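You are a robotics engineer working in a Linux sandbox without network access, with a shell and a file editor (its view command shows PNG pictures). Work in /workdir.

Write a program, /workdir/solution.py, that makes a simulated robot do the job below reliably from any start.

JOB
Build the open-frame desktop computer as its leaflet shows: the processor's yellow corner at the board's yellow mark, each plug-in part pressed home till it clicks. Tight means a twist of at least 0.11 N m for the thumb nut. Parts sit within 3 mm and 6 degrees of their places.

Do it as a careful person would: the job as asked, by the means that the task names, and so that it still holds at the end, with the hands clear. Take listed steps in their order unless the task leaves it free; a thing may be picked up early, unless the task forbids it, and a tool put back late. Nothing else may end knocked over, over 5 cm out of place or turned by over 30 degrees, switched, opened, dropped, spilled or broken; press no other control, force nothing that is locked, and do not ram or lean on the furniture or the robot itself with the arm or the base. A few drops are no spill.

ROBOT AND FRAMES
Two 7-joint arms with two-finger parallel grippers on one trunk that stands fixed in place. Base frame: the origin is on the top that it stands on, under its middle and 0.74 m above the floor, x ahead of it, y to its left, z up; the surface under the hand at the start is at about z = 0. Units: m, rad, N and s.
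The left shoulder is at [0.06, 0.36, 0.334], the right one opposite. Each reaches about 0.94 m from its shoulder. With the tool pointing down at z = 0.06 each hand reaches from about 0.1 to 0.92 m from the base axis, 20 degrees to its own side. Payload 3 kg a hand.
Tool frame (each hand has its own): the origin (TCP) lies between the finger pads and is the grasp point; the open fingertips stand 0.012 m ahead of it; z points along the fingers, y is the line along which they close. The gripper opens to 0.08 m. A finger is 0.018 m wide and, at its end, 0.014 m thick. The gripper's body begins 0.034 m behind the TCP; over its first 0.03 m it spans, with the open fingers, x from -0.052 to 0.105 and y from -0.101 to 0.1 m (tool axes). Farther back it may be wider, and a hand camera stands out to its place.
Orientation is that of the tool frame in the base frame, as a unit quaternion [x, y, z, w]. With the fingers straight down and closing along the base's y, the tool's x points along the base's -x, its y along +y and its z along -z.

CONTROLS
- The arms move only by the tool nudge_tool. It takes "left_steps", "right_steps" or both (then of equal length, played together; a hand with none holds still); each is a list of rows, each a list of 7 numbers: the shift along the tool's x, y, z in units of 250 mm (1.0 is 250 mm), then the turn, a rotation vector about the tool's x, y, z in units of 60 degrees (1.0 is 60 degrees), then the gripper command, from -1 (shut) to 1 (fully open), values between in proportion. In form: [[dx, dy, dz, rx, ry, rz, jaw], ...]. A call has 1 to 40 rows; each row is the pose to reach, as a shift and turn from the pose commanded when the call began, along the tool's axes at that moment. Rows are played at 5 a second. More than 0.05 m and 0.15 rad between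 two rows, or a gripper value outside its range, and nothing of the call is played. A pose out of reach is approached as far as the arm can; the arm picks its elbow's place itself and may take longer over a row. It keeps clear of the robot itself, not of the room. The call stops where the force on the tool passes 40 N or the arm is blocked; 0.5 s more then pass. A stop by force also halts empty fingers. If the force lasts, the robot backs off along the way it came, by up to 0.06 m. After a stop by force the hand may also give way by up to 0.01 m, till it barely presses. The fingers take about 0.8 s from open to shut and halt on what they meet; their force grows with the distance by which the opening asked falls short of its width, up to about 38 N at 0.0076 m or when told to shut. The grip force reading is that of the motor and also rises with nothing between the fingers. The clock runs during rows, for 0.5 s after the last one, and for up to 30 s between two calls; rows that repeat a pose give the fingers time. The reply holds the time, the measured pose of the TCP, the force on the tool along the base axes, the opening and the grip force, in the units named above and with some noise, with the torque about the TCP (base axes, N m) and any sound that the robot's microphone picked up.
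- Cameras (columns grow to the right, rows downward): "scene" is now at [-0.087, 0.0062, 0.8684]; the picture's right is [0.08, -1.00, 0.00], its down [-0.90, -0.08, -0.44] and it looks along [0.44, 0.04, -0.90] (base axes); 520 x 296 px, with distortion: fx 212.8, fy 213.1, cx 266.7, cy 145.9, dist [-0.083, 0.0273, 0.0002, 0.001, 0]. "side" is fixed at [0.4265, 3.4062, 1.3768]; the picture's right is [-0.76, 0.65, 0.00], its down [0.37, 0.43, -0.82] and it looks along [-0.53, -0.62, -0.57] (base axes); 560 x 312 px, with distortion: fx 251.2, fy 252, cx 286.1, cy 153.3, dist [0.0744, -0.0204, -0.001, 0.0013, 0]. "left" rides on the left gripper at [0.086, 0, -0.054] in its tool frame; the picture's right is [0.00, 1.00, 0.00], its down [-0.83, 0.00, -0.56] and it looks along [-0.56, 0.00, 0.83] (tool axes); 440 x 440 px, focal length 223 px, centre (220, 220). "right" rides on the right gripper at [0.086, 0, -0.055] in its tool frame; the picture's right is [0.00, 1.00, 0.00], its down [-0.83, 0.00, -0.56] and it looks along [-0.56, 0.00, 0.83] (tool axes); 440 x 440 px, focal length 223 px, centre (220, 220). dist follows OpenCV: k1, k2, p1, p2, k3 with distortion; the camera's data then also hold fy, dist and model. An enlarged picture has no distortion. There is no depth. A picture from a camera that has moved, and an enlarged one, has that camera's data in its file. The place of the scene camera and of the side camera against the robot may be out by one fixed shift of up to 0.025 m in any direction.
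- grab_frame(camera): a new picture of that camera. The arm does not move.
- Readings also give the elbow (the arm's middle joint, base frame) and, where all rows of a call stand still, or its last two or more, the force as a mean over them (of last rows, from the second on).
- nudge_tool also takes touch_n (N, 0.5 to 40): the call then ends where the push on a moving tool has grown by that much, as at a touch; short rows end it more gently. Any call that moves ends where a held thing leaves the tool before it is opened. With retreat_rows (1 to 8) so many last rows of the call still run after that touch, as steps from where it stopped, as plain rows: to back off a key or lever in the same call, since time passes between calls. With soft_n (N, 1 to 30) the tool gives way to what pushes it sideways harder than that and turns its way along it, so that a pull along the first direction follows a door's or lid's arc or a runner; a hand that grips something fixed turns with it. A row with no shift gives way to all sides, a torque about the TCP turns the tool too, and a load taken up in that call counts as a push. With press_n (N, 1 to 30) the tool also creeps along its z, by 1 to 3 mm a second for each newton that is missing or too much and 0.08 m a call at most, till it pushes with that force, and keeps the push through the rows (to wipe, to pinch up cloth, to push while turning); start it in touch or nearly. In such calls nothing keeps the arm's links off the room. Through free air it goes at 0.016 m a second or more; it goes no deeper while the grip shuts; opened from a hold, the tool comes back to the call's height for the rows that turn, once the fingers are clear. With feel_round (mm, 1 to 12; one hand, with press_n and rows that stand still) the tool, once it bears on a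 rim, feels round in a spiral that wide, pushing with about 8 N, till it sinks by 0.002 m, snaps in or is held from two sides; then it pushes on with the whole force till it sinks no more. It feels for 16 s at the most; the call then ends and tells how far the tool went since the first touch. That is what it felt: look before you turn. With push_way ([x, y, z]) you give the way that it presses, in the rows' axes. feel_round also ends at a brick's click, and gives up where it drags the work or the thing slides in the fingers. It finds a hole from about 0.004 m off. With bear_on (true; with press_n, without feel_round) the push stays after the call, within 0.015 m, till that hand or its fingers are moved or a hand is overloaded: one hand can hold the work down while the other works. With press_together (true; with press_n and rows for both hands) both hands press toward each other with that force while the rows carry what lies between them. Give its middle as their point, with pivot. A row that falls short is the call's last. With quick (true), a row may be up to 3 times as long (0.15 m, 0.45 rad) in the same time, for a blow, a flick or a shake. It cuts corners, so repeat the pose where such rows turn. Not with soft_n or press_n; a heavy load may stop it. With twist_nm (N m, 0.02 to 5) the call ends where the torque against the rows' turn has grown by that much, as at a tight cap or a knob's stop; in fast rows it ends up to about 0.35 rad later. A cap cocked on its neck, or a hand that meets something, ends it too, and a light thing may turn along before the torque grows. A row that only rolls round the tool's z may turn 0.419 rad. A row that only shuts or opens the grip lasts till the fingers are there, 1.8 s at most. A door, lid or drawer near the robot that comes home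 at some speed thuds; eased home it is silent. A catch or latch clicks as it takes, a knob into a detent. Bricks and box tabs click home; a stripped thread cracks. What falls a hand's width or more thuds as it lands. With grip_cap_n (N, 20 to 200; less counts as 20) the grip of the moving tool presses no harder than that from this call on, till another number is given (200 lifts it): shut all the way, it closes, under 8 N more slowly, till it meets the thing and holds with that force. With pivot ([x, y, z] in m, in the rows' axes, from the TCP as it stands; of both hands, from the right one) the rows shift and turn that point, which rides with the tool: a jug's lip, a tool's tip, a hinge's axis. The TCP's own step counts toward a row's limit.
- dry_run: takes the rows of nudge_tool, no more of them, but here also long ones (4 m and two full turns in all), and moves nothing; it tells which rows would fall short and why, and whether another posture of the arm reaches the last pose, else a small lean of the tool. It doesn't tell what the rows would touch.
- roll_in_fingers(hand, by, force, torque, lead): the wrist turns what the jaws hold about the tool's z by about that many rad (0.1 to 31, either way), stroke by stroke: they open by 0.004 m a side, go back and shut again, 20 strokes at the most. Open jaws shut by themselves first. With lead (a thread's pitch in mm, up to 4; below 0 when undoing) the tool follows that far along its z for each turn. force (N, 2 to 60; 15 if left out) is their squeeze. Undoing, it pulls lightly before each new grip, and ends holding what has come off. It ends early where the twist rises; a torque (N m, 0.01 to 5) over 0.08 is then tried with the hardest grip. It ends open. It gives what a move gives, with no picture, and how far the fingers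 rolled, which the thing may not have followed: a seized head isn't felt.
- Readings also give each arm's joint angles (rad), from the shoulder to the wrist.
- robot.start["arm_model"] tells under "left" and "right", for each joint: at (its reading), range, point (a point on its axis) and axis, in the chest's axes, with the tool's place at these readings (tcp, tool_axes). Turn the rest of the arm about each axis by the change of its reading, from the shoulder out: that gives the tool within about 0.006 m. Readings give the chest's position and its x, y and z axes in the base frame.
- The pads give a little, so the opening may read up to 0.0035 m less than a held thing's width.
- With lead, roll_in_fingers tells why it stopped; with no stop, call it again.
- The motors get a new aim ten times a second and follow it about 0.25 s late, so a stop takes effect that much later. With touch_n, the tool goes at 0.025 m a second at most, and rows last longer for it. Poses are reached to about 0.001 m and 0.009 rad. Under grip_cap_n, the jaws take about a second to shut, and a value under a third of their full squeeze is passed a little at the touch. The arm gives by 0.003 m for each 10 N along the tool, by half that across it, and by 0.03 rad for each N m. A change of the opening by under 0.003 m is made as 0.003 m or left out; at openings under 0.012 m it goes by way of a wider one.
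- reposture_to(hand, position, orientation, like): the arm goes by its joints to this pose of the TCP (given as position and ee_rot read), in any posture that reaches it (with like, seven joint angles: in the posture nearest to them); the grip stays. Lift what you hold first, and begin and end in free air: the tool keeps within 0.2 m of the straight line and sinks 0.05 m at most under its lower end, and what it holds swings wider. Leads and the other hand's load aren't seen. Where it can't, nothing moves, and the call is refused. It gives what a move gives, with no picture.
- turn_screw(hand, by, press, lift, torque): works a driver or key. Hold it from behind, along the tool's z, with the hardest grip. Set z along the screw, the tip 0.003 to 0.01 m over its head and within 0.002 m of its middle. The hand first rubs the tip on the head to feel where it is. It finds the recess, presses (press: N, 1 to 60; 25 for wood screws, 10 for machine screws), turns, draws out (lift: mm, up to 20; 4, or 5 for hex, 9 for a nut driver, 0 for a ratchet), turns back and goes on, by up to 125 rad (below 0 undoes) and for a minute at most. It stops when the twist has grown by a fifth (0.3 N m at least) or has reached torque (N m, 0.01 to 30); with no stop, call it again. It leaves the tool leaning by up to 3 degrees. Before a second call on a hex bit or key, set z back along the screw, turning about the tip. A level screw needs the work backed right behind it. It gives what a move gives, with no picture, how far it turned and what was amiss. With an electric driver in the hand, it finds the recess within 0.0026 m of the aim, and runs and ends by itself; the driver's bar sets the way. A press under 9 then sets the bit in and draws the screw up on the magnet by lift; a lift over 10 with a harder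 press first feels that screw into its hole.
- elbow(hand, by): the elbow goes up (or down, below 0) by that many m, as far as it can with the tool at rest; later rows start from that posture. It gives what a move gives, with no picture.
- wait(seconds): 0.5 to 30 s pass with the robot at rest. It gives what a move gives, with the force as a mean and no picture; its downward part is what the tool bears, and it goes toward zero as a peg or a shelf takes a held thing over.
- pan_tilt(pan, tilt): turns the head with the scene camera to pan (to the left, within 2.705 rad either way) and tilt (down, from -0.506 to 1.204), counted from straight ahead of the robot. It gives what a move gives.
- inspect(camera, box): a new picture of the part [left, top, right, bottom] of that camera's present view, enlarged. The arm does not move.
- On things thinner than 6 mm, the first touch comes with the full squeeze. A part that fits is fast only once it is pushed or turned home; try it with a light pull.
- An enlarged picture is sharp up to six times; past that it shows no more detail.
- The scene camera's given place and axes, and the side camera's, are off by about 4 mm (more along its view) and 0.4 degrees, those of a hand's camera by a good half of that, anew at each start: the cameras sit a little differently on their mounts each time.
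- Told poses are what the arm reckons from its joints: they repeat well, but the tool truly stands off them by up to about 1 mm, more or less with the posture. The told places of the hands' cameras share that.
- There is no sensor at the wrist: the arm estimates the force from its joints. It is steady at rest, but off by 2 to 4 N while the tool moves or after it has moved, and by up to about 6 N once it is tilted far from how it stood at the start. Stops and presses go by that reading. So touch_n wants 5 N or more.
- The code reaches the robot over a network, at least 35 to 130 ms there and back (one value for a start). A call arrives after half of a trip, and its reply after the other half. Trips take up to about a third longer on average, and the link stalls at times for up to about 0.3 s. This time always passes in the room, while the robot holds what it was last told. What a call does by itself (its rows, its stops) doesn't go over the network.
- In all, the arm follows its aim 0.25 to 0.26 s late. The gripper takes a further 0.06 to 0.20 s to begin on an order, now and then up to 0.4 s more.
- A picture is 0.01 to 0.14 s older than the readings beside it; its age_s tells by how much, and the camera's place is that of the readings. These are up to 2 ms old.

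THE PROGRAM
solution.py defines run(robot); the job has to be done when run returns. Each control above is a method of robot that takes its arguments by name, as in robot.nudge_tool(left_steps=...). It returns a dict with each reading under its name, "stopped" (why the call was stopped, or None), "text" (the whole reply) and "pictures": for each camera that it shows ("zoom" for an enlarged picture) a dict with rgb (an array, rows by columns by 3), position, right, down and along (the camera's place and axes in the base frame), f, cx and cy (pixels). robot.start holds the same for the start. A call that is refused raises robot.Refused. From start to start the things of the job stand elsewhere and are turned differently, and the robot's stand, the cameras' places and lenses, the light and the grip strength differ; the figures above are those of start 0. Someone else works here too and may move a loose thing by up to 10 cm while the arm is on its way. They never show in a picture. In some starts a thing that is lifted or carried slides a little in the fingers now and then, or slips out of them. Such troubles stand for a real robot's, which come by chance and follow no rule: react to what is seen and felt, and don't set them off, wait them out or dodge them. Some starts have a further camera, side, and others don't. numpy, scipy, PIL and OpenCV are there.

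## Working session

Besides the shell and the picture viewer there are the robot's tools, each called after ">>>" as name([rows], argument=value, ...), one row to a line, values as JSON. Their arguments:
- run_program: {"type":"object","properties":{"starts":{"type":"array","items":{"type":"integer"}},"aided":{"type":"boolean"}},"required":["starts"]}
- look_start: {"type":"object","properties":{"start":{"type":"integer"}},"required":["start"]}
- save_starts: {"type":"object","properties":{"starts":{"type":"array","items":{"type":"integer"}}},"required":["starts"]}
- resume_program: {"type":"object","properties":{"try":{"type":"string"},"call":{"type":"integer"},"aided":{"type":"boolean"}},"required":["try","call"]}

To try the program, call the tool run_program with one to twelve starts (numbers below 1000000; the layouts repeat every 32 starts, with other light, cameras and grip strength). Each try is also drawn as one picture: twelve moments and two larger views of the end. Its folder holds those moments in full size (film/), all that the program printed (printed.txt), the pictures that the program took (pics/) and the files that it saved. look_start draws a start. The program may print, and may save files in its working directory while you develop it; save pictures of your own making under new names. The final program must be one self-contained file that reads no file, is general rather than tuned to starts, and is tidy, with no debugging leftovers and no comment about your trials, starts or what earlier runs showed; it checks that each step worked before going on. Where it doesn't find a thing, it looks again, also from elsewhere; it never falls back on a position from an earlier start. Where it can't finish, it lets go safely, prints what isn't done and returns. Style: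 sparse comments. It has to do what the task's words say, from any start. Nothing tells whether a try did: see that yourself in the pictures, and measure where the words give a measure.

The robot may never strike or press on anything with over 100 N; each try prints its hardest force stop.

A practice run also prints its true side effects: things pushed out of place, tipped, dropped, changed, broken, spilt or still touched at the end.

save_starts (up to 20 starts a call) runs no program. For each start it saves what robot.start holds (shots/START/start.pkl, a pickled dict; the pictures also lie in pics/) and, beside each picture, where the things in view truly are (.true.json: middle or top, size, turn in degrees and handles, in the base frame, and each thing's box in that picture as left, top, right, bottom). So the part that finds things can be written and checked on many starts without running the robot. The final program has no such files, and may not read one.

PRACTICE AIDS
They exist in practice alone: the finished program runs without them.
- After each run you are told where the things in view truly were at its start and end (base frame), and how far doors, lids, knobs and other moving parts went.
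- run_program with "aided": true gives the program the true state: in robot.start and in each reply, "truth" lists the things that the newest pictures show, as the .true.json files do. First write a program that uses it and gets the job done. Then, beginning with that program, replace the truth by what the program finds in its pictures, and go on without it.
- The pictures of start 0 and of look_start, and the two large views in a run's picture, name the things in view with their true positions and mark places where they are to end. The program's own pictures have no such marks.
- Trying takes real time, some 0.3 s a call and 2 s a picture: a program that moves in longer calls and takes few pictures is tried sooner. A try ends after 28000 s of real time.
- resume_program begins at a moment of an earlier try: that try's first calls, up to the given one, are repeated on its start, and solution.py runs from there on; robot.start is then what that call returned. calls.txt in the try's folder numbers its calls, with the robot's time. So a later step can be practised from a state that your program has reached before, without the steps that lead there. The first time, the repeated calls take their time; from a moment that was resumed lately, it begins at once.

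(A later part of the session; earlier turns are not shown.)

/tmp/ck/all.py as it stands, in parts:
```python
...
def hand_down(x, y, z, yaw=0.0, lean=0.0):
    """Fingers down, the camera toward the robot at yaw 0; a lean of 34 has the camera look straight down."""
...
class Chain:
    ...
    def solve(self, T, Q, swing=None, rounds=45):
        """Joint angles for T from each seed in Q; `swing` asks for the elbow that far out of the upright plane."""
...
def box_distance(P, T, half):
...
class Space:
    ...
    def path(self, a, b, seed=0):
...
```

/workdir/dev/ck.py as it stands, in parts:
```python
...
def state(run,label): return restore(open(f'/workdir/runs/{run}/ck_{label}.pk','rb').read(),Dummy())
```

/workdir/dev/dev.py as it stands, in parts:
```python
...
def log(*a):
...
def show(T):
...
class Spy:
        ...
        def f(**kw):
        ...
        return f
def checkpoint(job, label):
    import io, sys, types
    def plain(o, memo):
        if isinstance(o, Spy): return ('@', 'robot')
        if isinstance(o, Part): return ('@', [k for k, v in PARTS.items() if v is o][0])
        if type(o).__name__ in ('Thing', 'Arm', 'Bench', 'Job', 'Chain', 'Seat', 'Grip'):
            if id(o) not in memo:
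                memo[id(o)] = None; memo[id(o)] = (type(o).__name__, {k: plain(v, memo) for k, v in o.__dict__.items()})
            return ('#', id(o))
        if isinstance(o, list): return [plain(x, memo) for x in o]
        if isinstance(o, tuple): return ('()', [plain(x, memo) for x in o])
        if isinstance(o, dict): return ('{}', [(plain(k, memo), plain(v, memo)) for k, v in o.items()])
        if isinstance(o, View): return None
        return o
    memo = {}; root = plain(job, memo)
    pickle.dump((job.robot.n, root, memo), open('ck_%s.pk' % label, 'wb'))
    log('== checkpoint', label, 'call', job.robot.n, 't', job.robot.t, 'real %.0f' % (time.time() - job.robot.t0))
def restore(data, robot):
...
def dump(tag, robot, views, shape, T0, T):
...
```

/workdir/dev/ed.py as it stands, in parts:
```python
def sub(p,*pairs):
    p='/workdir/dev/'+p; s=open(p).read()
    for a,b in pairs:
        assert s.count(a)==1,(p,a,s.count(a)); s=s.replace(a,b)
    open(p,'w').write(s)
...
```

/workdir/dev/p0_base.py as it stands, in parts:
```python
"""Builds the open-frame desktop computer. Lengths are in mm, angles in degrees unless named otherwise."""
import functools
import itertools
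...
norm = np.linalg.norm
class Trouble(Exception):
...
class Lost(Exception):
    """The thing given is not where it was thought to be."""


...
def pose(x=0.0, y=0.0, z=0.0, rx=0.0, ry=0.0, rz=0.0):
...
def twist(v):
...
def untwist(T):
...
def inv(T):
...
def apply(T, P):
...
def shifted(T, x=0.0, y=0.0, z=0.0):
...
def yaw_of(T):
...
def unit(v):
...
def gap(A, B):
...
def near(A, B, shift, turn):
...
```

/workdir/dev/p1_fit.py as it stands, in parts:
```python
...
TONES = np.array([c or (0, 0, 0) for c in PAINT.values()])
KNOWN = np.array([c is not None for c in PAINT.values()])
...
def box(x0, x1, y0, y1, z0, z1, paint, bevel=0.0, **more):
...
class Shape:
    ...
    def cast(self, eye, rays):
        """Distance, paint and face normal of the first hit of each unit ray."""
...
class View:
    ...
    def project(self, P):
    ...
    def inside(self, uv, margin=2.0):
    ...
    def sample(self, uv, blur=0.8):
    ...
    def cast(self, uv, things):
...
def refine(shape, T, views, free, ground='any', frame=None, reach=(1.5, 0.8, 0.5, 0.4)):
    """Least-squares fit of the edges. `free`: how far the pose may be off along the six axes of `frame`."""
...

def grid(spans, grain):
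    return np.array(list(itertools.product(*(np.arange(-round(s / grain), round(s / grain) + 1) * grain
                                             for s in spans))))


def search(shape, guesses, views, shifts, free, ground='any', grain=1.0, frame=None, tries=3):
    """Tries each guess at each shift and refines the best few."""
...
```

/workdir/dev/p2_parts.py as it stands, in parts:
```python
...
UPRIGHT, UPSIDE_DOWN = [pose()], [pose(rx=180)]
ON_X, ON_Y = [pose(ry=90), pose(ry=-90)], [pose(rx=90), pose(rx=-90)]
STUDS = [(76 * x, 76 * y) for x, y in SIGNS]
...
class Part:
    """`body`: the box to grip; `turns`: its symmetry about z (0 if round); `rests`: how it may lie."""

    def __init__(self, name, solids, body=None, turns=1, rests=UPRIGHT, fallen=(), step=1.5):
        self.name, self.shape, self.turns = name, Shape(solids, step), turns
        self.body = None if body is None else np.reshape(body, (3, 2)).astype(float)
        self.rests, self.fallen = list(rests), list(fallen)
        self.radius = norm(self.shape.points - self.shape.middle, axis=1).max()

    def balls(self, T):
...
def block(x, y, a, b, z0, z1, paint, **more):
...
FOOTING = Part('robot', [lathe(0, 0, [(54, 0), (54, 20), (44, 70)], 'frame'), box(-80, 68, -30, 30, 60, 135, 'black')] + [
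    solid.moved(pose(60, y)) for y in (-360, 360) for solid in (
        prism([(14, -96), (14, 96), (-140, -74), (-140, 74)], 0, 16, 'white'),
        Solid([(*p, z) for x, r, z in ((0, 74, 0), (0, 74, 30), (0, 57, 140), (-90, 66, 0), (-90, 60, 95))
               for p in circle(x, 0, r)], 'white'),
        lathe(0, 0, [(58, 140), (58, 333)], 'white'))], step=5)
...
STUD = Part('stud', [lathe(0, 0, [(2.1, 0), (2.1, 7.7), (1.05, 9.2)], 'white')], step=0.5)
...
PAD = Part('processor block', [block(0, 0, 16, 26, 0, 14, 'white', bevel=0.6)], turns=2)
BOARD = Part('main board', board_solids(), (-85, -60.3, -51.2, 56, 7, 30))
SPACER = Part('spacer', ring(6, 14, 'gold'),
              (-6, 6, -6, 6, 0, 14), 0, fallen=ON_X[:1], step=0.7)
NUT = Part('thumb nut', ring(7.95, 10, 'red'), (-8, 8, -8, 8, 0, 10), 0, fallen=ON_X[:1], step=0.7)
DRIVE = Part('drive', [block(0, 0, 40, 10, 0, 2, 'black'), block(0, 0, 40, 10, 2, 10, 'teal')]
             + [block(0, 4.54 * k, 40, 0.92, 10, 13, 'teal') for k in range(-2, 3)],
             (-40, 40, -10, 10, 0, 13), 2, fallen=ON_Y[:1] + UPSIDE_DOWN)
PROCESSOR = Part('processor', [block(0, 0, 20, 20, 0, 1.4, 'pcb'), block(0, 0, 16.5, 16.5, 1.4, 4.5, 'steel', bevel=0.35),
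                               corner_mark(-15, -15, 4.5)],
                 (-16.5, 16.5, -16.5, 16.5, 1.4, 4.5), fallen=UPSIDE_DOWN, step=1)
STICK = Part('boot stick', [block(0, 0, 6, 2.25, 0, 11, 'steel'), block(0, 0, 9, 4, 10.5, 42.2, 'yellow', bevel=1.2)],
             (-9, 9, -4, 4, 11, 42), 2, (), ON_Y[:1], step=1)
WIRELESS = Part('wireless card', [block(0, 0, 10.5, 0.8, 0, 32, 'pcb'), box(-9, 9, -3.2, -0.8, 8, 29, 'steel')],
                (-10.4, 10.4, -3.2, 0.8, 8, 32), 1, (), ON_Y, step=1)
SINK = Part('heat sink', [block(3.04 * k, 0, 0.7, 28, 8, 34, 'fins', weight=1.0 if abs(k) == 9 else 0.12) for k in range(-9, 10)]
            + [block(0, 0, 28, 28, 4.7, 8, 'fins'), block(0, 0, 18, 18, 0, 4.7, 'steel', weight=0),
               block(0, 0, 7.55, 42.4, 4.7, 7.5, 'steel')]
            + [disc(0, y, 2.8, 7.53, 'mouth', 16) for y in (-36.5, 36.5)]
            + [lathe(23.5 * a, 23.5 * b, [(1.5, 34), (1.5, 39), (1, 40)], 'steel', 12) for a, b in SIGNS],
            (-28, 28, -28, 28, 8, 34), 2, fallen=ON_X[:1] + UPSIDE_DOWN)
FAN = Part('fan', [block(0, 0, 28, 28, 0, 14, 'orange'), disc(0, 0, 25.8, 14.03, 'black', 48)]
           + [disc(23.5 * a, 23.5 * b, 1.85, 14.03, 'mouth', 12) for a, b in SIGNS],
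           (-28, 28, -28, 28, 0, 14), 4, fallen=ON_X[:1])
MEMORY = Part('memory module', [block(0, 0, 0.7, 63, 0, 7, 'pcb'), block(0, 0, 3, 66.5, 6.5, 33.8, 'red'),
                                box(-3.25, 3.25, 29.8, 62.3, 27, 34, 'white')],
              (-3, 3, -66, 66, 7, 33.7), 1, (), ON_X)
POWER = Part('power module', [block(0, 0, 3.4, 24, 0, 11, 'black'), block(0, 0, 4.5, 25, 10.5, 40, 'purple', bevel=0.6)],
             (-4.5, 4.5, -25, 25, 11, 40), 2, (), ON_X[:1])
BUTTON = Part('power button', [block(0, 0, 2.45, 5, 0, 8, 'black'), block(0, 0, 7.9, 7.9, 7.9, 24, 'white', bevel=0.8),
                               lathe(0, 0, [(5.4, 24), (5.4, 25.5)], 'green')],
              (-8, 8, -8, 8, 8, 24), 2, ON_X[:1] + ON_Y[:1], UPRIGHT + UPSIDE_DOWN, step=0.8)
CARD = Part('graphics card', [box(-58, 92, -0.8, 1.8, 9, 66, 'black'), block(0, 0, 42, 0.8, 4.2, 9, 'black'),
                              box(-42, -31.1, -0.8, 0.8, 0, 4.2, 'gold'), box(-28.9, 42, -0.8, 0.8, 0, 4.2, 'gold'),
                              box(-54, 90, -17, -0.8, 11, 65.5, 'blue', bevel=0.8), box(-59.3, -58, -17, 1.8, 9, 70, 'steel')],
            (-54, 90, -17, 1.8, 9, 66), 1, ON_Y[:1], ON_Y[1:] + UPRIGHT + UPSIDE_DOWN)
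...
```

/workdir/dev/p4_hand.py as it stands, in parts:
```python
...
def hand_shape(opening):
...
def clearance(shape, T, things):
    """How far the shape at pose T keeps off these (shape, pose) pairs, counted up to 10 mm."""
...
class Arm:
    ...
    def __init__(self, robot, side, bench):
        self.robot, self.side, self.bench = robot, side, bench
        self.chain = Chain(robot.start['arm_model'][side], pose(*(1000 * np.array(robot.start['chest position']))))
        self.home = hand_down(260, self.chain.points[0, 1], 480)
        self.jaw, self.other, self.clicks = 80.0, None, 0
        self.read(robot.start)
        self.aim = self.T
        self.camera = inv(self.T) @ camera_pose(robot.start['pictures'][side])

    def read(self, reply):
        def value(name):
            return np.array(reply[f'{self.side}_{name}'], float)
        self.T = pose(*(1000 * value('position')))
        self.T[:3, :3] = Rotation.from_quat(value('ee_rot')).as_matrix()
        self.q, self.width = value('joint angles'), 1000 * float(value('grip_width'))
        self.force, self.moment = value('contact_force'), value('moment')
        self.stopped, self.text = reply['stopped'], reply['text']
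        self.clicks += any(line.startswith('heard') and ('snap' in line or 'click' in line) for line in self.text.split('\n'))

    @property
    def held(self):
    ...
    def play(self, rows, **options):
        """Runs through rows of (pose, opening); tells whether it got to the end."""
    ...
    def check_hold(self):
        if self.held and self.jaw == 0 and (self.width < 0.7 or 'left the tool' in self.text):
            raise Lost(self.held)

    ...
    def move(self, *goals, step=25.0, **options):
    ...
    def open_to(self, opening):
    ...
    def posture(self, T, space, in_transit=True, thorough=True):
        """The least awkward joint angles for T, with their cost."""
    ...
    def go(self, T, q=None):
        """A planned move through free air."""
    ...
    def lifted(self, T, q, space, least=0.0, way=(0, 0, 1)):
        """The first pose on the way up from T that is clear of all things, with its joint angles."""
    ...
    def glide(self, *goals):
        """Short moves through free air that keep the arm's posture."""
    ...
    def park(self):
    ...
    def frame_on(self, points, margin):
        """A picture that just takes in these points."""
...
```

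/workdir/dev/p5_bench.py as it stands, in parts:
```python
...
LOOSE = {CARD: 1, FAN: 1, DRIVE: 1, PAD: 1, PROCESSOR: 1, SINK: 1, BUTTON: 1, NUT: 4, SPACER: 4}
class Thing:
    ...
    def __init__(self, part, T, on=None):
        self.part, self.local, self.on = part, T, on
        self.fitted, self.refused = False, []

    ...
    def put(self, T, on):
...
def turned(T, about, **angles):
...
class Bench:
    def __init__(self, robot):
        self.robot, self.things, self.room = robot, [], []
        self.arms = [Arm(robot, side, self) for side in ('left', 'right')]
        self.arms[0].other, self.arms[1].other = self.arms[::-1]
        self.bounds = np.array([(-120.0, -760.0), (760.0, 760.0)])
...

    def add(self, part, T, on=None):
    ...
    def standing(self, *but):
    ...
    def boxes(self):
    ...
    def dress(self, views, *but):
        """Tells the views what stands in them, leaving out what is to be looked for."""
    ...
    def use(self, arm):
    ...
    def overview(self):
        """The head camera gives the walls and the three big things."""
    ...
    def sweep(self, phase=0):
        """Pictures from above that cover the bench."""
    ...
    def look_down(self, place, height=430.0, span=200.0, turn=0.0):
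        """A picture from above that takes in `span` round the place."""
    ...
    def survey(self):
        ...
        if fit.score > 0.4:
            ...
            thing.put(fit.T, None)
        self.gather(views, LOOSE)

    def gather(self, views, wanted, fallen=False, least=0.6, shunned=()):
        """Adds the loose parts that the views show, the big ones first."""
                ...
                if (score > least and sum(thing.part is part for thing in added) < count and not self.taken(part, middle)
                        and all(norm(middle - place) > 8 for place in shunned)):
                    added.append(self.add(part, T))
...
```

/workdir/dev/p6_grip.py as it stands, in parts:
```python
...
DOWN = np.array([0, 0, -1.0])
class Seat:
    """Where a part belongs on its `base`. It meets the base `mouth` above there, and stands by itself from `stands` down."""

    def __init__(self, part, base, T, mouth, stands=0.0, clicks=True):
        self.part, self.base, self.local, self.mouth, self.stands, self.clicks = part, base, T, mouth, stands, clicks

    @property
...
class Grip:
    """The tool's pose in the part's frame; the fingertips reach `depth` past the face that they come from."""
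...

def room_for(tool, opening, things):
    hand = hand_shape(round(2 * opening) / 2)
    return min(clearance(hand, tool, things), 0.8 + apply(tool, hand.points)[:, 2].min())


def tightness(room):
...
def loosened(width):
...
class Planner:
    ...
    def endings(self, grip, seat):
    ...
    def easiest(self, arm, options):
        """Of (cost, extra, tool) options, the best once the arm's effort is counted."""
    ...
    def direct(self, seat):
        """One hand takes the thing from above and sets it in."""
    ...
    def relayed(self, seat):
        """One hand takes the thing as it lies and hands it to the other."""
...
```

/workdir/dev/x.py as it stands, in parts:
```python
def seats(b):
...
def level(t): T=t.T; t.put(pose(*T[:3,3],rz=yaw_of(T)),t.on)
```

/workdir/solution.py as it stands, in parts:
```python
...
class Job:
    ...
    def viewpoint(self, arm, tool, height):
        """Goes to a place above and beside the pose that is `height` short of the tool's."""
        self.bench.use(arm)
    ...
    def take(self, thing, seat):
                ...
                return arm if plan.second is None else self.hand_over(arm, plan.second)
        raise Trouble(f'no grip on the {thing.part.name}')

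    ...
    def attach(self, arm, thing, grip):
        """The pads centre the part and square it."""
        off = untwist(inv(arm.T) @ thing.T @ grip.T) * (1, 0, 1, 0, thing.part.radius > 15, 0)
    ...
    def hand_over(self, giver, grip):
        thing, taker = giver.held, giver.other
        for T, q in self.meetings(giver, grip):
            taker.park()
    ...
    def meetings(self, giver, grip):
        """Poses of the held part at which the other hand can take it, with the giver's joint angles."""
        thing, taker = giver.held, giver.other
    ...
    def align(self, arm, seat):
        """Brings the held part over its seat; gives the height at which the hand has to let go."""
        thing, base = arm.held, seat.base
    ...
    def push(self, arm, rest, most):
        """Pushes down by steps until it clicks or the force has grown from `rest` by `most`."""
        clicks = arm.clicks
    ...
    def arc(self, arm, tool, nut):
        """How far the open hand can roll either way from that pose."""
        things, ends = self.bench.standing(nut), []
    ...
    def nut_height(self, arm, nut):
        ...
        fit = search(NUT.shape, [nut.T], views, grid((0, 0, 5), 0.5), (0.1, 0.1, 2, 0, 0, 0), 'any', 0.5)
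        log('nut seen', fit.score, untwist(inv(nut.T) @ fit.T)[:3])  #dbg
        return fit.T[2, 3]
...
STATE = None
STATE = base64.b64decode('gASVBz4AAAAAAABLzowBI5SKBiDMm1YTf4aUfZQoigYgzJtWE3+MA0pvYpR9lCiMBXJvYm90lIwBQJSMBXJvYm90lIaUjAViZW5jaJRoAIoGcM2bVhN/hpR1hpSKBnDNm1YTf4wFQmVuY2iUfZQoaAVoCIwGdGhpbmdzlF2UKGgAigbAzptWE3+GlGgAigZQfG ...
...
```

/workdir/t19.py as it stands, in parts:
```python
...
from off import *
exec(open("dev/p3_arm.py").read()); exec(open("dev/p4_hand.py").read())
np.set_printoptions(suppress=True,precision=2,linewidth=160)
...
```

View /workdir/v/a.png

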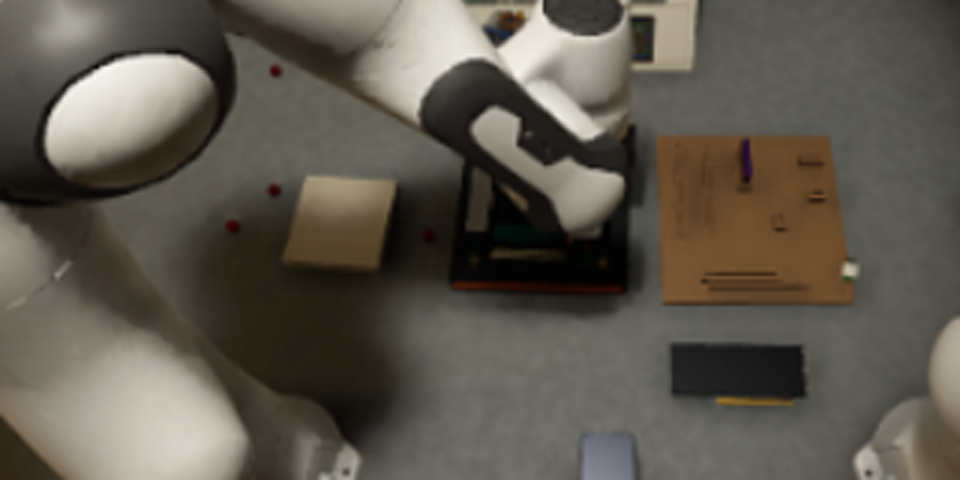

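```bash
cd /workdir && python3 - <<'E'
import sys; sys.path.insert(0,'dev')
from ed import *
sub('p2_parts.py',
("""[block(0, 0, 40, 10, 0, 2, 'black'), block(0, 0, 40, 10, 2, 10, 'teal')]
             + [block(0, 4.54 * k, 40, 0.92, 10, 13, 'teal')""","""[block(0, 0, 40, 9.9, 0, 2.1, 'black'), block(0, 0, 40, 9.8, 2.1, 9, 'teal')]
             + [block(0, 4.5 * k, 40, 0.78, 9, 12.8, 'teal')"""),
("(-40, 40, -10, 10, 0, 13)","(-40, 40, -10, 10, 0, 12.8)"),
("block(0, 0, 6, 2.25, 0, 11, 'steel'), block(0, 0, 9, 4, 10.5, 42.2,","block(0, 0, 6, 2.3, 0, 10, 'steel'), block(0, 0, 9, 4, 9.5, 41.8,"),
("box(-9, 9, -3.2, -0.8, 8, 29, 'steel')","box(-9.4, 9.4, -3.1, -0.8, 9, 28, 'steel')"),
("block(3.04 * k, 0, 0.7, 28,","block(3 * k, 0, 0.5, 28,"),
("block(0, 0, 28, 28, 4.7, 8, 'fins'), block(0, 0, 18, 18, 0, 4.7, 'steel', weight=0)","block(0, 0, 28, 28, 4.3, 8, 'fins'), block(0, 0, 18, 18, 0, 4.3, 'steel', weight=0)"),
("block(0, 0, 7.55, 42.4, 4.7, 7.5, 'steel')","block(0, 0, 8, 42.5, 4.3, 7.4, 'steel')"),("2.8, 7.53, 'mouth'","2.75, 7.43, 'mouth'"),
("[(1.5, 34), (1.5, 39), (1, 40)]","[(1.4, 34), (1.4, 39), (1, 40)]"),("1.85, 14.03","2.1, 14.03"),
("BOARD = Part('main board'","REST = Part('board rest', [block(0, 0, 60, 60, 0, 20, 'white', weight=0.01)])\nBOARD = Part('main board'"),
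("""`turns`: its symmetry about z (0 if round); `rests`: how it may lie.\"\"\"""","""`turns`: its symmetry about z (0 if round); `rests`, `fallen`: how it may lie;
    `rivals`: turns about its middle that leave it looking nearly the same.\"\"\""""),
("fallen=(), step=1.5):","fallen=(), rivals=(), step=1.5):"),
("self.rests, self.fallen = list(rests), list(fallen)\n","self.rests, self.fallen = list(rests), list(fallen)\n        self.rivals = [pose(*self.shape.middle) @ turn @ pose(*-self.shape.middle) for turn in rivals]\n"),
("STUDS = ","FLIPS, QUARTERS = [pose(rx=180), pose(ry=180), pose(rz=180)], [pose(rz=90), pose(rz=180), pose(rz=270)]\nSTUDS = "),
("fallen=UPSIDE_DOWN, step=1)","fallen=UPSIDE_DOWN, rivals=QUARTERS, step=1)"),
("2, (), ON_Y[:1], step=1)","2, (), ON_Y[:1], FLIPS[:1], step=1)"),
("1, (), ON_Y, step=1)","1, (), ON_Y, FLIPS, step=1)"),
("1, (), ON_X)","1, (), ON_X, FLIPS)"),
("2, (), ON_X[:1])","2, (), ON_X[:1], FLIPS[:1])"),
("UPRIGHT + UPSIDE_DOWN, step=0.8)","UPRIGHT + UPSIDE_DOWN, QUARTERS[:1], step=0.8)"),
)
sub('p1_fit.py',("def grid(spans, grain):","""def off_colour(shape, T, views):
    \"\"\"How far the hues on the shape's faces are from their paints.\"\"\"
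    errors = []
    for view in views:
        corners = view.project(apply(T, shape.points))
        uv = np.random.default_rng(0).uniform(corners.min(0), corners.max(0), (2500, 2))
        uv = uv[view.inside(uv)]
        _, paint, _, which = view.cast(uv, [(shape, T)] + view.others)
        for p in np.unique(paint[(which == 0) & KNOWN[paint]]):
            seen = uv[(which == 0) & (paint == p)]
            if len(seen) > 10:
                errors.append(norm(np.median(view.sample(seen), 0)[1:] - TONES[p, 1:]))
    return np.mean(errors or [1.0])


def grid(spans, grain):"""))
sub('p4_hand.py',("self.jaw, self.other, self.clicks = 80.0, None, 0","self.jaw, self.other = 80.0, None"),
("self.clicks += any(line.startswith('heard') and ('snap' in line or 'click' in line) for line in self.text.split('\\n'))","self.bench.clicks += any(line.startswith('heard') and 'snap' in line for line in self.text.split('\\n'))"),
("self.force, self.moment = value('contact_force'), value('moment')","self.force, self.squeeze = value('contact_force'), float(value('finger_force'))"))
sub('p5_bench.py',("self.robot, self.things, self.room = robot, [], []","self.robot, self.things, self.room, self.clicks = robot, [], [], 0\n        self.last_seen, self.shunned = {}, []"),
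("self.fitted, self.refused = False, []","self.fitted, self.fallen, self.refused = False, False, []"),
("""        self.gather(views, LOOSE)
""","""        self.add(REST, shifted(self.board.T, z=-self.board.T[2, 3]))
        self.gather(views, LOOSE)

    def forget(self, thing):
        self.last_seen[thing.part] = np.r_[thing.middle[:2], 15.0]
        self.shunned += [thing.middle] * (thing.fallen and thing.on is None)
        self.things.remove(thing)

    def seek(self, part):
        \"\"\"Looks for a part that is missing: round where it was last, then all over the bench.\"\"\"
        place = self.last_seen.get(part)
        for look in range(0 if place is not None else 3, 7):
            if look < 3:
                views = self.look_down(place, *[(300, 130, 0), (380, 190, 50), (430, 260, -50)][look])
            else:
                views = self.sweep(look - 2)
            found = self.gather(views, {part: 1}, True, 0.62 if look < 2 else 0.52)
            if found:
                found[0].fallen = True
                return found[0]
        raise Trouble(f'the {part.name} was not found')

    def find_base(self, base):
        \"\"\"Looks for the frame or the board when it is not where it was.\"\"\"
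        for arm in self.arms:
            arm.park()
        for turn in 0, 50, -50:
            views = self.dress(self.look_down(base.middle, 430, 260, turn), base, *(t for t in self.things if t.on is base))
            guesses = [turned(base.T, base.middle, rz=angle) for angle in range(-30, 31, 3)]
            fit = search(base.part.shape, guesses, views, grid((112, 112, 0), 4), (5, 5, 0.1, 0, 0, 2), 'table', 4)
            log('find base', fit.score, show(fit.T))  #dbg
            if fit.score > 0.3:
                return base.put(fit.T, base.on)
        raise Trouble(f'the {base.part.name} was not found')
"""),
("least=0.6, shunned=()):","least=0.6):"),("for place in shunned","for place in self.shunned"))
sub('p6_grip.py',("""    \"\"\"Where a part belongs on its `base`. It meets the base `mouth` above there, and stands by itself from `stands` down.\"\"\"

    def __init__(self, part, base, T, mouth, stands=0.0, clicks=True):
        self.part, self.base, self.local, self.mouth, self.stands, self.clicks = part, base, T, mouth, stands, clicks
""","""    \"\"\"Where a part belongs on its `base`. It meets the base `mouth` above there, and may be let go from `stands` down.\"\"\"

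    def __init__(self, part, base, place, mouth, stands=0.0):
        self.part, self.base, self.local, self.mouth, self.stands = part, base, pose(*place), mouth, stands
        self.clicks = part not in (SPACER, BOARD, NUT, PROCESSOR)
"""))
E
cat > dev/p7_job.py <<'E'
# ---------------------------------------------------------------- the job

# Where else to try, along and across the hand, when a part rests on the rim of its seat.
ASIDE = [(0, 0), (1.3, 0), (-1.3, 0), (0, 1.2), (0, -1.2), (2.6, 0), (-2.6, 0)]


def leaning(thing, angle, heading):
    """The thing's pose tipped by that angle, its lowest point staying level."""
    axis = pose(rz=heading)[:3, 1]
    T = pose(*thing.middle) @ twist(np.r_[0, 0, 0, angle * axis]) @ pose(*-thing.middle) @ thing.T
    return shifted(T, z=thing.points[:, 2].min() - apply(T, thing.part.shape.points)[:, 2].min())


class Job:
    def __init__(self, robot):
        self.robot, self.bench, self.seats = robot, Bench(robot), []

    def list_seats(self):
        frame, board = self.bench.frame, self.bench.board
        self.seats = [
            *(Seat(SPACER, frame, (x, y, 12), 26) for x, y in STUDS), Seat(BOARD, frame, (0, 0, 29), 12.2),
            *(Seat(NUT, board, (x, y, 0), 9.2) for x, y in STUDS),
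            Seat(DRIVE, board, (-14, -47, 3), 4.3, 2.8), Seat(PROCESSOR, board, (-10, 12, 3), 2.9, 3.2),
            Seat(STICK, board, (4, 73, 2.5), 9.5), Seat(WIRELESS, board, (-36, 73, 1.5), 5.5),
            Seat(SINK, board, (-10, 12, 7.3), 7), Seat(FAN, board, (-10, 12, 41.8), 5.6),
            Seat(MEMORY, board, (35, 4, 2), 5.4, 3.5), Seat(MEMORY, board, (56, 4, 2), 5.4, 3.5),
            Seat(BUTTON, board, (76, -46, 1.5), 7.5), Seat(POWER, board, (77, 4, 2), 10), Seat(CARD, board, (-11, -71, 2.5), 9)]

    def build(self):
        while self.seats:
            self.fill(self.seats[0])
            checkpoint(self, len(self.seats) - 1, self.seats.pop(0))  #dbg
            continue  #dbg
            del self.seats[0]

    def fill(self, seat):
        bench = self.bench
        for _ in range(8):
            loose = [thing for thing in bench.things if thing.part is seat.part and not thing.fitted]
            thing = min(loose, key=lambda t: gap(t.T, seat.T)[0]) if loose else bench.seek(seat.part)
            try:
                if self.set_in(self.take(thing, seat), seat):
                    thing.put(seat.T, seat.base)
                    thing.fitted = True
                    if seat.part is BOARD:
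                        thing.put(thing.T, None)
                        bench.board = thing
                        bench.frame.put(bench.frame.T, thing)
                        for other in self.seats[1:]:
                            other.base = thing
                    return
            except Lost:
                log('LOST', thing.part.name, show(thing.T))  #dbg
                bench.forget(thing)
                for arm in bench.arms:
                    arm.rise()
        raise Trouble(f'the {seat.part.name} would not go in')

    # ---- looking closely

    def viewpoint(self, arm, tool, height):
        """Goes to a place above and beside the pose that is `height` short of the tool's."""
        self.bench.use(arm)
        q = arm.posture(tool, arm.space(hands=False), False)[1]
        if q is None:
            return False
        space, options = arm.space(), []
        for k, (x, y) in enumerate([(-60, 0), (-35, 40), (-35, -40), (0, 50), (0, -50), (45, 0), (0, 0)]):
            free, above, angles = arm.lifted(tool @ pose(x, y, -height), q, space, 20, -tool[:3, 2])
            options.append((min(free, 15) - k / 2, above, angles))
            if free > 14:
                break
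        free, above, q = max(options, key=lambda option: option[0])
        return np.isfinite(free) and arm.go(above, q)

    def come_near(self, arm, goal):
        return arm.glide(goal @ pose(z=min(0.0, (inv(goal) @ arm.aim)[2, 3])), goal)

    def locate(self, thing, views, reach, leans=()):
        """Corrects the pose of a part from pictures; it may have tipped by any of `leans`."""
        part, shape, middle = thing.part, thing.part.shape, thing.middle
        self.bench.dress(views, thing)
        spin = 0 if part.turns == 0 and abs(thing.T[2, 2]) > 0.9 else min(4.0, 150 / part.radius)
        axes, shifts = pose(*middle), grid((reach, reach, 4.5 if thing.fallen else 1.5), 1.5)

        def best(poses, loose):
            guesses = [turned(T, middle, rz=k * spin) for T in poses for k in ((0, -1, 1) if spin else (0,))]
            free = (3, 3, 3, 4, 4, spin) if loose else (3, 3, 1, 0.3, 0.3, spin)
            return search(shape, guesses, views, shifts, free, 'table', 1.5, axes, 3 + 3 * loose)

        askew = np.abs(thing.T[2, :3]).max() < 0.999
        fit = best([thing.T], askew or thing.fallen)
        if leans and fit.score < 0.75:
            tipped = best([leaning(thing, angle, heading) for angle in leans for heading in range(0, 360, 45)], True)
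            log('  tipped', tipped.score, show(tipped.T), 'plain', fit.score)  #dbg
            fit = tipped if tipped.score > fit.score + 0.1 else fit
        if part.rivals and thing.on is None:
            fits = [fit] + [search(shape, [fit.T @ turn], views, grid((3, 3, 0), 1.5), (3, 3, 1, 0.3, 0.3, 2), 'table', 1.5, axes)
                            for turn in part.rivals]
            log('  rivals', [(round(f.score, 2), round(off_colour(shape, f.T, views), 2)) for f in fits])  #dbg
            fit = max(fits, key=lambda option: option.score - off_colour(shape, option.T, views))
        log('locate', part.name, fit.score, round(off_colour(shape, fit.T, views), 2), show(fit.T), 'moved', untwist(inv(axes) @ fit.T @ inv(thing.T) @ axes))  #dbg
        dump('loc', self.robot, views, shape, thing.T, fit.T)  #dbg
        if fit.score > 0.35:
            thing.put(fit.T, thing.on)
        return fit.score > 0.35

    def regard(self, arm):
        """Corrects the pose of the held part, which may have slid down or swung in the fingers."""
        thing = arm.held
        views = self.bench.dress([arm.frame_on(np.vstack([thing.points, thing.points + 6 * DOWN]), 5)], thing)
        shape, T, long = thing.part.shape, thing.T, thing.part.radius > 35
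        tilt = min(0.5, (thing.part.radius / 60) ** 2)
        fit = refine(shape, T, views, (0.6, 0.4, 0.3, tilt, tilt, tilt), 'any', arm.T)
        down = unit(DOWN - DOWN @ arm.T[:3, 1] * arm.T[:3, 1])
        slides = np.outer(np.arange(-1, max(1.0, self.depth(arm)), 0.5), down)
        for swings, shifts, free in [(range(-8, 9, 2) if long else [0], slides, (0.4, 0.4, 2, tilt, 2 if long else tilt, tilt)),
                                     (range(-42, 43, 3), grid((12, 0, 12), 1) @ arm.T[:3, :3].T, (2, 0.4, 2, tilt, 3, tilt))]:
            slid = search(shape, [arm.T @ pose(ry=angle) @ thing.local for angle in swings], views, shifts, free, 'any', 1, arm.T, 6)
            log('regard', thing.part.name, fit.score, untwist(inv(arm.T) @ fit.T @ inv(thing.local))[[0, 1, 2, 4]], slid.score, untwist(inv(arm.T) @ slid.T @ inv(thing.local))[[0, 1, 2, 4]], 'SLID' * int(slid.score > fit.score + 0.1))  #dbg
            fit = slid if slid.score > fit.score + 0.1 else fit
            if fit.score > 0.35:
                break
        dump('held', self.robot, views, shape, T, fit.T)  #dbg
        if fit.score < 0.35:
            self.put_down(arm)
        thing.put(fit.T, arm)

    def depth(self, arm):
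        """How far the fingertips reach past the held part's near face."""
        part, local = arm.held.part, arm.held.local
        line = apply(inv(local), [(x, 0, z) for z in np.arange(-22, 12, 0.5) for x in (-7, 0, 7)])
        within = ((line > part.body[:, 0]) & (line < part.body[:, 1])).all(1)
        return 34 - within.argmax() // 3 * 0.5 if within.any() else 0.0

    # ---- taking

    def take(self, thing, seat):
        for _ in range(8):
            planner = Planner(self.bench, thing)
            plan = planner.direct(seat)
            if plan.cost > 16:
                plan = min(plan, planner.relayed(seat), key=lambda option: option.cost)
            if plan.arm is None:
                break
            arm, grip = plan.arm, plan.grip
            log('plan', thing.part.name, plan.cost, arm.side, 'grip', show(grip.T), 'depth', grip.depth, 'open', plan.opening, show(plan.tool), plan.second and show(plan.second.T))  #dbg
            thing.put(plan.tool @ inv(grip.T), thing.on)
            if self.grasp(arm, thing, grip, plan.opening):
                arm.move(shifted(arm.aim, z=30), touch_n=25)
                arm.rise()
                self.regard(arm)
                return arm if plan.second is None else self.hand_over(arm, plan.second)
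        raise Trouble(f'no grip on the {thing.part.name}')

    def examine(self, arm, thing, grip, opening):
        """Looks at the thing and its neighbours from two places; tells whether the grip still suits."""
        planned, back = thing.T @ grip.T, grip.depth + 18
        leans = (8, 16, 24, 32) if thing.fallen else (7, 14, 21) if thing.part in (PROCESSOR, CARD) and thing.on is None else ()
        views = [arm.frame_on(thing.points, 14)]
        if not self.locate(thing, views, 9, leans):
            raise Lost
        for other in self.bench.things:
            if (other is not thing and other.on is None and other.part is not FOOTING and other.part is not REST
                    and room_for(planned, opening, [(other.part.shape, other.T)], False) < 5 and other.part.radius < 100):
                self.locate(other, [arm.frame_on(other.points, 10)], 4.5)
        tool = thing.T @ grip.T
        if not near(tool, planned, 20, 14):
            return False
        if not self.come_near(arm, tool @ pose(z=-back)):
            thing.refused.append((arm.side, tool))
            return False
        if not self.locate(thing, views + [arm.frame_on(thing.points, 8)], 3):
            raise Lost
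        tool = thing.T @ grip.T
        log('room', room_for(tool, opening, self.bench.standing(thing)))  #dbg
        return near(tool, planned, 20, 14) and room_for(tool, opening, self.bench.standing(thing)) > -0.3

    def grasp(self, arm, thing, grip, opening):
        arm.open_to(max(opening, 50))
        if self.viewpoint(arm, thing.T @ grip.T, grip.depth + 18):
            if not self.examine(arm, thing, grip, opening):
                return False
            tool = thing.T @ grip.T
            arm.open_to(opening)
            arm.move(tool @ pose(z=-grip.depth - 6), tool, step=4, touch_n=7)
            if near(arm.T, tool, 1.5, 2):
                arm.open_to(0)
                log('width', arm.width, 'for', grip.width, 'N', arm.squeeze, untwist(inv(tool) @ arm.T)[:3])  #dbg
                if -3.5 < arm.width - grip.width < 1.5:
                    self.attach(arm, thing, grip)
                    return True
                arm.open_to(opening)
            log('MISSED', untwist(inv(tool) @ arm.T))  #dbg
            arm.move(arm.aim @ pose(z=-grip.depth - 18), step=8)
        thing.refused.append((arm.side, thing.T @ grip.T))
        return False

    def attach(self, arm, thing, grip):
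        """The pads centre the part and square it."""
        off = untwist(inv(arm.T) @ thing.T @ grip.T) * (1, 0, 1, 0, thing.part.radius > 15, 0)
        thing.local, thing.on, thing.fallen = twist(off) @ inv(grip.T), arm, False

    def hand_over(self, giver, grip):
        thing, taker = giver.held, giver.other
        for T, q in self.meetings(giver, grip):
            taker.park()
            if not giver.go(T @ inv(thing.local), q):
                continue
            self.regard(giver)
            if self.grasp(taker, thing, grip, grip.width + 10):
                giver.open_to(loosened(giver.width + 2))
                giver.move(giver.aim @ pose(z=-40), step=8)
                giver.glide(giver.aim @ pose(z=-70))
                giver.park()
                self.regard(taker)
                return taker
        taker.park()
        self.put_down(giver)

    def meetings(self, giver, grip):
        """Poses of the held part at which the other hand can take it, with the giver's joint angles."""
        thing, taker = giver.held, giver.other
        turns = Rotation.random(4000, random_state=0).as_matrix()
        liking = sum(turns @ G[:3, 2] @ unit(np.array([0.3, -np.sign(arm.home[1, 3]), -1]))
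                     for arm, G in ((giver, inv(thing.local)), (taker, grip.T)))
        options = []
        for k, i in enumerate(np.argsort(-liking)[:240:8]):
            T = pose(380 + 60 * (k % 2), 0, 220 + 60 * (k % 3))
            T[:3, :3] = turns[i]
            T = T @ pose(*-thing.part.shape.middle)
            cost, q = giver.posture(T @ inv(thing.local), giver.space(taker.q), True, False)
            if q is not None:
                options.append((cost + taker.posture(T @ grip.T, taker.space(q, False), False, False)[0], T, q))
        options.sort(key=lambda option: option[0])
        log('meetings', np.array([o[0] for o in options]))  #dbg
        return [(T, q) for cost, T, q in options[:3] if np.isfinite(cost)]

    def put_down(self, arm):
        """Lays the held part on a free patch of the bench, to be found anew."""
        thing, bench = arm.held, self.bench
        log('PUT DOWN', thing.part.name)  #dbg
        side = np.sign(arm.home[1, 3])
        spots = np.array([(x, side * y, 10.0) for x in range(100, 560, 20) for y in range(0, 500, 20)])
        spots = spots[norm(spots[:, :2] - arm.chain.points[0, :2], axis=1) > 300]
        free = np.min([box_distance(spots, *b) for b in bench.boxes() + bench.room], 0)
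        bench.use(arm)
        for x, y, _ in spots[np.argsort(-free)[:12]]:
            if arm.go(hand_down(x, y, 60 + 2 * thing.part.radius)):
                arm.move(hand_down(x, y, 13), step=5, touch_n=6)
                arm.open_to(80)
                thing.put(thing.T, None)
                arm.move(shifted(arm.aim, z=50), step=10)
                raise Lost
        raise Trouble(f'no place to lay the {thing.part.name} down')

    # ---- setting

    def align(self, arm, seat):
        """Brings the held part over its seat; gives the height at which the hand has to let go."""
        thing, base = arm.held, seat.base
        for _ in range(3):
            planner = Planner(self.bench, thing)
            _, rise, tool = planner.easiest(arm, planner.endings(Grip(inv(thing.local), arm.width + 1), seat))
            if tool is None:
                break
            seat.local = inv(base.T) @ tool @ thing.local
            points, before = apply(seat.T, thing.part.shape.points), thing.local
            if not self.viewpoint(arm, tool, seat.mouth + 24):
                thing.refused.append((arm.side, tool))
                continue
            views = [arm.frame_on(points, 45)]
            if not self.find_seat(seat, views):
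                self.bench.find_base(base)
                continue
            self.regard(arm)
            self.come_near(arm, self.tool_at(arm, seat, seat.mouth + 16))
            self.find_seat(seat, views + [arm.frame_on(points, 45)])
            if thing.part in (SPACER, NUT):
                self.find_stud(arm, seat)
            self.regard(arm)
            if near(before, thing.local, 3, 3):
                log('rise', rise, 'depth', self.depth(arm))  #dbg
                return rise
        self.put_down(arm)

    def find_seat(self, seat, views):
        base = seat.base
        self.bench.dress(views, base)
        fit = search(base.part.shape, [base.T], views, grid((6, 6, 0), 1.5), (3, 3, 1, 0, 0, 1), 'table', 1.5, pose(*seat.T[:3, 3]))
        log('base', fit.score, (fit.T @ seat.local - seat.T)[:3, 3], show(fit.T)[[0, 1, 2, 5]])  #dbg
        dump('base', self.robot, views, base.part.shape, base.T, fit.T)  #dbg
        if fit.score > 0.25:
            base.put(fit.T, base.on)
        return fit.score > 0.25

    def find_stud(self, arm, seat):
        tip = shifted(seat.T, z=seat.mouth - 9.2)
        views = self.bench.dress([arm.frame_on(apply(tip, STUD.shape.points), 8)], self.bench.frame)
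        fit = search(STUD.shape, [tip], views, grid((2, 2, 0), 0.25), (1, 1, 0, 0, 0, 0), 'any', 0.25)
        log('stud', fit.score, (fit.T - tip)[:2, 3])  #dbg
        dump('stud', self.robot, views, STUD.shape, tip, fit.T)  #dbg
        if fit.score > 0.45:
            seat.local = seat.local @ inv(tip) @ fit.T

    def tool_at(self, arm, seat, rise):
        return shifted(seat.T, z=rise) @ inv(arm.held.local)

    def height(self, arm, seat):
        return arm.held.T[2, 3] - seat.T[2, 3]

    def set_in(self, arm, seat):
        """Sets the held part in and lets it go; tells whether it is home."""
        thing, clicks = arm.held, self.bench.clicks
        for attempt in range(3):
            rise = self.align(arm, seat)
            if self.lower(arm, seat, rise, attempt > 0):
                break
        else:
            self.put_down(arm)
        if seat.part is NUT:
            return self.screw_down(arm, seat)
        self.ease(arm)
        arm.open_to(loosened(arm.width + 1))
        thing.put(seat.T, seat.base)
        arm.move(shifted(arm.aim, z=30), step=8)
        arm.rise()
        if self.bench.clicks > clicks:
            return True
        if rise and not self.sits(arm, thing, seat):
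            return False
        if seat.clicks:
            self.press(thing)
        return self.bench.clicks > clicks or not seat.clicks

    def lower(self, arm, seat, rise, firm):
        """Lowers the held part to `rise` above its seat, or into it; feels about if it rests on the rim."""
        clicks = self.bench.clicks
        arm.move(self.tool_at(arm, seat, seat.mouth + 8), step=8)
        for x, y in ASIDE:
            def at(height):
                return self.tool_at(arm, seat, height) @ pose(x, y)
            arm.move(at(seat.mouth + 3), step=4, touch_n=10)
            rest = arm.force[2]
            arm.move(at(rise or -3.5), step=2, touch_n=7)
            log('lowered', x, y, untwist(inv(seat.T) @ arm.held.T)[:3], arm.force[2] - rest)  #dbg
            if rise:
                if self.height(arm, seat) < rise + 1.5:
                    return True
            elif not seat.clicks:
                if self.height(arm, seat) < (6.8 if seat.part is NUT else 3.5):
                    return True
            else:
                self.push(arm, rest, 12, clicks)
                if firm or self.height(arm, seat) < seat.mouth - 2:
                    self.push(arm, rest, 32, clicks)
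                log('pushed', untwist(inv(seat.T) @ arm.held.T)[:3])  #dbg
                if self.bench.clicks > clicks:
                    return True
            arm.move(at(seat.mouth + 4), step=4)
        arm.move(self.tool_at(arm, seat, seat.mouth + 20), step=8)
        return False

    def push(self, arm, rest, most, clicks):
        """Pushes down by steps until it clicks or the force has grown from `rest` by `most`."""
        for _ in range(20):
            log('push', arm.T[2, 3], arm.force[2] - rest)  #dbg
            if self.bench.clicks > clicks or arm.force[2] - rest > most or not arm.move(shifted(arm.aim, z=-1.5), step=1):
                break

    def ease(self, arm):
        arm.move(shifted(arm.aim, z=max(0.0, arm.T[2, 3] - arm.aim[2, 3])))

    def sits(self, arm, thing, seat):
        """Looks from above whether a part that was let go lies within its seat."""
        arm.open_to(max(arm.jaw, 50))
        if not self.viewpoint(arm, arm.aim @ pose(z=(inv(arm.aim) @ thing.T)[2, 3] - thing.part.body[2, 1]), 30):
            return True
        views = [arm.frame_on(thing.points, 20)]
        self.find_seat(seat, views)
        if not self.locate(thing, views, 4.5):
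            raise Lost
        off = untwist(inv(seat.T) @ thing.T)
        log('sits', off)  #dbg
        return np.abs(off[:2]).max() < 1.3 and abs(off[5]) < 3

    def press(self, thing):
        """Presses on the part's top with shut fingers."""
        planner = Planner(self.bench, thing)
        top = apply(thing.T, (*thing.part.body[:2].mean(1), thing.part.body[2, 1] + 12))
        tools = [hand_down(*top, yaw_of(thing.T) + yaw) for yaw in range(0, 360, 90)]
        options = [(tightness(room_for(tool, 0, planner.things)), None, tool) for tool in tools]
        (_, _, tool), arm = min(((planner.easiest(arm, options), arm) for arm in self.bench.arms),
                                key=lambda pair: pair[0][0] + 0.002 * gap(pair[1].T, thing.T)[0])
        if tool is not None and self.viewpoint(arm, tool, 25):
            arm.open_to(0)
            self.come_near(arm, shifted(tool, z=25))
            arm.move(shifted(tool, z=10), step=8)
            rest, clicks = arm.force[2], self.bench.clicks
            arm.move(shifted(tool, z=-3), step=2, touch_n=6)
            self.push(arm, rest, 30, clicks)
            log('pressed', arm.T[2, 3] - tool[2, 3], self.bench.clicks - clicks)  #dbg
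            arm.move(shifted(tool, z=25), step=8)
            arm.rise()

    # ---- the thumb nuts

    def arc(self, arm, tool, nut):
        """How far the open hand can roll either way from that pose."""
        things, ends = self.bench.standing(nut), []
        for way in -2, 2:
            angle, q = 0, arm.q
            while abs(angle) < 48:
                T = tool @ pose(rz=angle + way)
                (q,), (solved,) = arm.chain.solve(T, [q], rounds=6)
                if not solved or room_for(T, 19.5, things) < 0.7 or arm.space().clearance(q, False)[0] < 0:
                    break
                angle += way
            ends.append(angle)
        return ends

    def screw_down(self, arm, seat):
        """Turns the nut by strokes until it has come down and resists; tells whether it did."""
        nut, squeeze = arm.held, arm.squeeze
        tool = hand_down(*seat.T[:2, 3], seat.T[2, 3] + 16.5, yaw_of(arm.aim) + 180)
        low, high = self.arc(arm, tool, nut)
        log('arc', low, high, show(tool))  #dbg
        span = max(high - low, 10)
        rolls = [tool @ pose(rz=angle) for angle in np.linspace(low, low + span, int(span / 23.5) + 2)]
        self.ease(arm)
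        arm.open_to(19.5)
        nut.put(shifted(seat.T, z=4.3), seat.base)
        arm.move(rolls[0])
        first, down = self.nut_height(arm, nut), 0.0
        stroke = ([(T, 0) for T in rolls + rolls[-1:]] + [(T, 19.5) for T in rolls[::-1] + rolls[:1]])
        count, turned_by = 40 // len(stroke), 0
        while down < 3.2 and turned_by < 2600 and (turned_by < 900 or down > 0.7):
            if turned_by == 0 or down < 0.3 and turned_by > 400:
                for _ in range(int(200 / span) + 1):
                    arm.move(rolls[0] @ pose(z=-0.5))
                    arm.open_to(0)
                    arm.move(rolls[-1] @ pose(z=0.7))
                    arm.open_to(19.5)
                arm.move(rolls[0])
            arm.play(stroke * count)
            turned_by += count * span
            down = first - self.nut_height(arm, nut)
            log('strokes', turned_by, down)  #dbg
        stops = []
        while down > 2 and len(stops) * span < 1000 and sum(stops[-5:]) < 3:
            arm.move(rolls[0])
            arm.open_to(0)
            stops.append(not arm.move(rolls[-1], twist_nm=0.007 * squeeze))
            arm.open_to(19.5)
        arm.move(rolls[0])
        if stops:
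            arm.play(stroke * min(count, int(70 / span) + 1))
        log('nut end', ''.join('.X'[s] for s in stops), first - self.nut_height(arm, nut), self.nut_height(arm, nut) - seat.T[2, 3], 't', self.robot.t)  #dbg
        arm.move(shifted(arm.aim, z=35), step=8)
        arm.rise()
        return sum(stops[-5:]) >= 3 or down > 3.2

    def nut_height(self, arm, nut):
        views = self.bench.dress([arm.frame_on(nut.points, 10)], nut)
        fit = search(NUT.shape, [nut.T], views, grid((0, 1, 5), 0.5) @ arm.T[:3, :3].T, (0.1, 1, 2, 0, 0, 0), 'any', 0.5, arm.T)
        log('  nut seen', fit.score, (fit.T - nut.T)[:3, 3])  #dbg
        return fit.T[2, 3]

    def withdraw(self):
        for arm in self.bench.arms:
            if arm.held:
                with contextlib.suppress(Lost, Trouble):
                    self.put_down(arm)
                if arm.held and arm.width < 0.7:
                    self.bench.forget(arm.held)
        for arm in self.bench.arms:
            with contextlib.suppress(Lost, Trouble):
                arm.park()


def run(robot):
    job = Job(robot)
    try:
        job.bench.overview()
        job.bench.survey()
        job.list_seats()
        job.build()
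    except (Trouble, robot.Refused) as trouble:
        undone = ', '.join(seat.part.name for seat in job.seats) or 'every step'
        print(f'Stopped: {trouble}. Not done: {undone}.')
    job.withdraw()

E
python3 - <<'E'
import sys; sys.path.insert(0,'/workdir/dev')
from ed import *
sub('p0_base.py',("import functools","import contextlib\nimport functools"),("The thing given is not where","The part at hand is not where"))
sub('p4_hand.py',("raise Lost(self.held)","raise Lost"))
sub('p6_grip.py',("""def room_for(tool, opening, things):
    hand = hand_shape(round(2 * opening) / 2)
    return min(clearance(hand, tool, things), 0.8 + apply(tool, hand.points)[:, 2].min())
""","""def room_for(tool, opening, things, with_table=True):
    hand = hand_shape(round(2 * opening) / 2)
    return min(clearance(hand, tool, things), 0.8 + apply(tool, hand.points)[:, 2].min() if with_table else 10.0)
"""))
sub('dev.py',("def checkpoint(job, label):","def checkpoint(job, label, *_):"))
E
cat > dev/m4.py <<'E'
def run(robot):
    robot=Spy(robot)
    try:
        job=restore(STATE,robot); b=job.bench
        b.clicks=0; b.last_seen={}; b.shunned=[]
        for t in b.things: t.fallen=False
        job.list_seats(); job.seats=job.seats[-3:]
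        job.build(); job.withdraw()
    except Exception: log(traceback.format_exc()); print('EXC')
E
python3 mk.py dev m4.py 026_start0 m2; python3 - <<'E'
exec(open('/workdir/dev/ck.py').read())
job=state('026_start0','m2'); b=job.bench
print([t.part.name for t in b.things if not t.fitted])
E
```

```text
try 026_start0 call 440
['robot', 'frame', 'card holder', 'power module', 'leaflet', 'graphics card', 'processor block', 'thumb nut', 'thumb nut', 'thumb nut', 'thumb nut']
```

>>> resume_program(try="026_start0", call=440)

```text
start 0: the program ran to its end; ended at 952 s after 344 calls; force stops 0; side effects: none; picture: runs/029_start0/film.png
truly, at the start (base frame, m): open computer frame middle [0.363, 0.08, 0.019], turned -91.0 degrees; main board middle [0.346, 0.33, 0.036], turned -92.0 degrees; brass spacer middle [0.515, 0.217, 0.007], turned 65.0 degrees; brass spacer middle [0.544, 0.466, 0.007], turned 140.0 degrees; processor middle [0.53, 0.299, 0.002], turned 92.0 degrees; thumb nut middle [0.395, 0.43, 0.005], turned 117.0 degrees; thumb nut middle [0.587, 0.47, 0.005], turned 130.0 degrees; memory module middle [0.396, -0.092, 0.026], turned -90.0 degrees; memory module middle [0.396, -0.13, 0.026], turned -90.0 degrees; graphics card middle [0.158, -0.147, 0.01], turned 89.0 degrees; power module middle [0.421, -0.175, 0.029], turned -90.0 degrees; power button module middle [0.282, -0.291, 0.016], turned -79.0 degrees; drive module middle [0.516, -0.189, 0.007], turned -74.0 degrees; heat sink middle [0.541, 0.085, 0.02], turned -90.0 degrees; cooling fan middle [0.534, -0.063, 0.007], turned -91.0 degrees; computer leaflet middle [0.683, 0.09, 0.133], turned -90.0 degrees
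truly, at the end (base frame, m): open computer frame middle [0.363, 0.08, 0.019], turned -92.0 degrees; main board middle [0.362, 0.08, 0.042], turned -92.0 degrees; processor middle [0.419, 0.105, 0.041], turned 169.0 degrees; thumb nut middle [0.343, 0.473, 0.005], turned -25.0 degrees; thumb nut middle [0.395, 0.43, 0.005], turned 117.0 degrees; thumb nut middle [0.587, 0.47, 0.005], turned 130.0 degrees; memory module middle [0.365, 0.043, 0.049], turned -92.0 degrees; memory module middle [0.364, 0.023, 0.048], turned -92.0 degrees; graphics card middle [0.283, 0.077, 0.067], turned -92.0 degrees; wireless card middle [0.434, 0.137, 0.033], turned 164.0 degrees; boot stick middle [0.431, 0.072, 0.058], turned -91.0 degrees; power module middle [0.364, 0.002, 0.052], turned -92.0 degrees; power button module middle [0.314, 0.005, 0.044], turned -92.0 degrees; drive module middle [0.315, 0.095, 0.038], turned 88.0 degrees; heat sink middle [0.372, 0.092, 0.06], turned -91.0 degrees; cooling fan middle [0.375, 0.099, 0.085], turned -90.0 degrees
solution.py:1288: UserWarning: Gimbal lock detected. Setting third angle to zero since it is not possible to uniquely determine all angles.
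  found = self.gather(views, {part: 1}, True, 0.62 if look < 2 else 0.52)
solution.py:1556: UserWarning: Gimbal lock detected. Setting third angle to zero since it is not possible to uniquely determine all angles.
  if self.set_in(self.take(thing, seat), seat):
```

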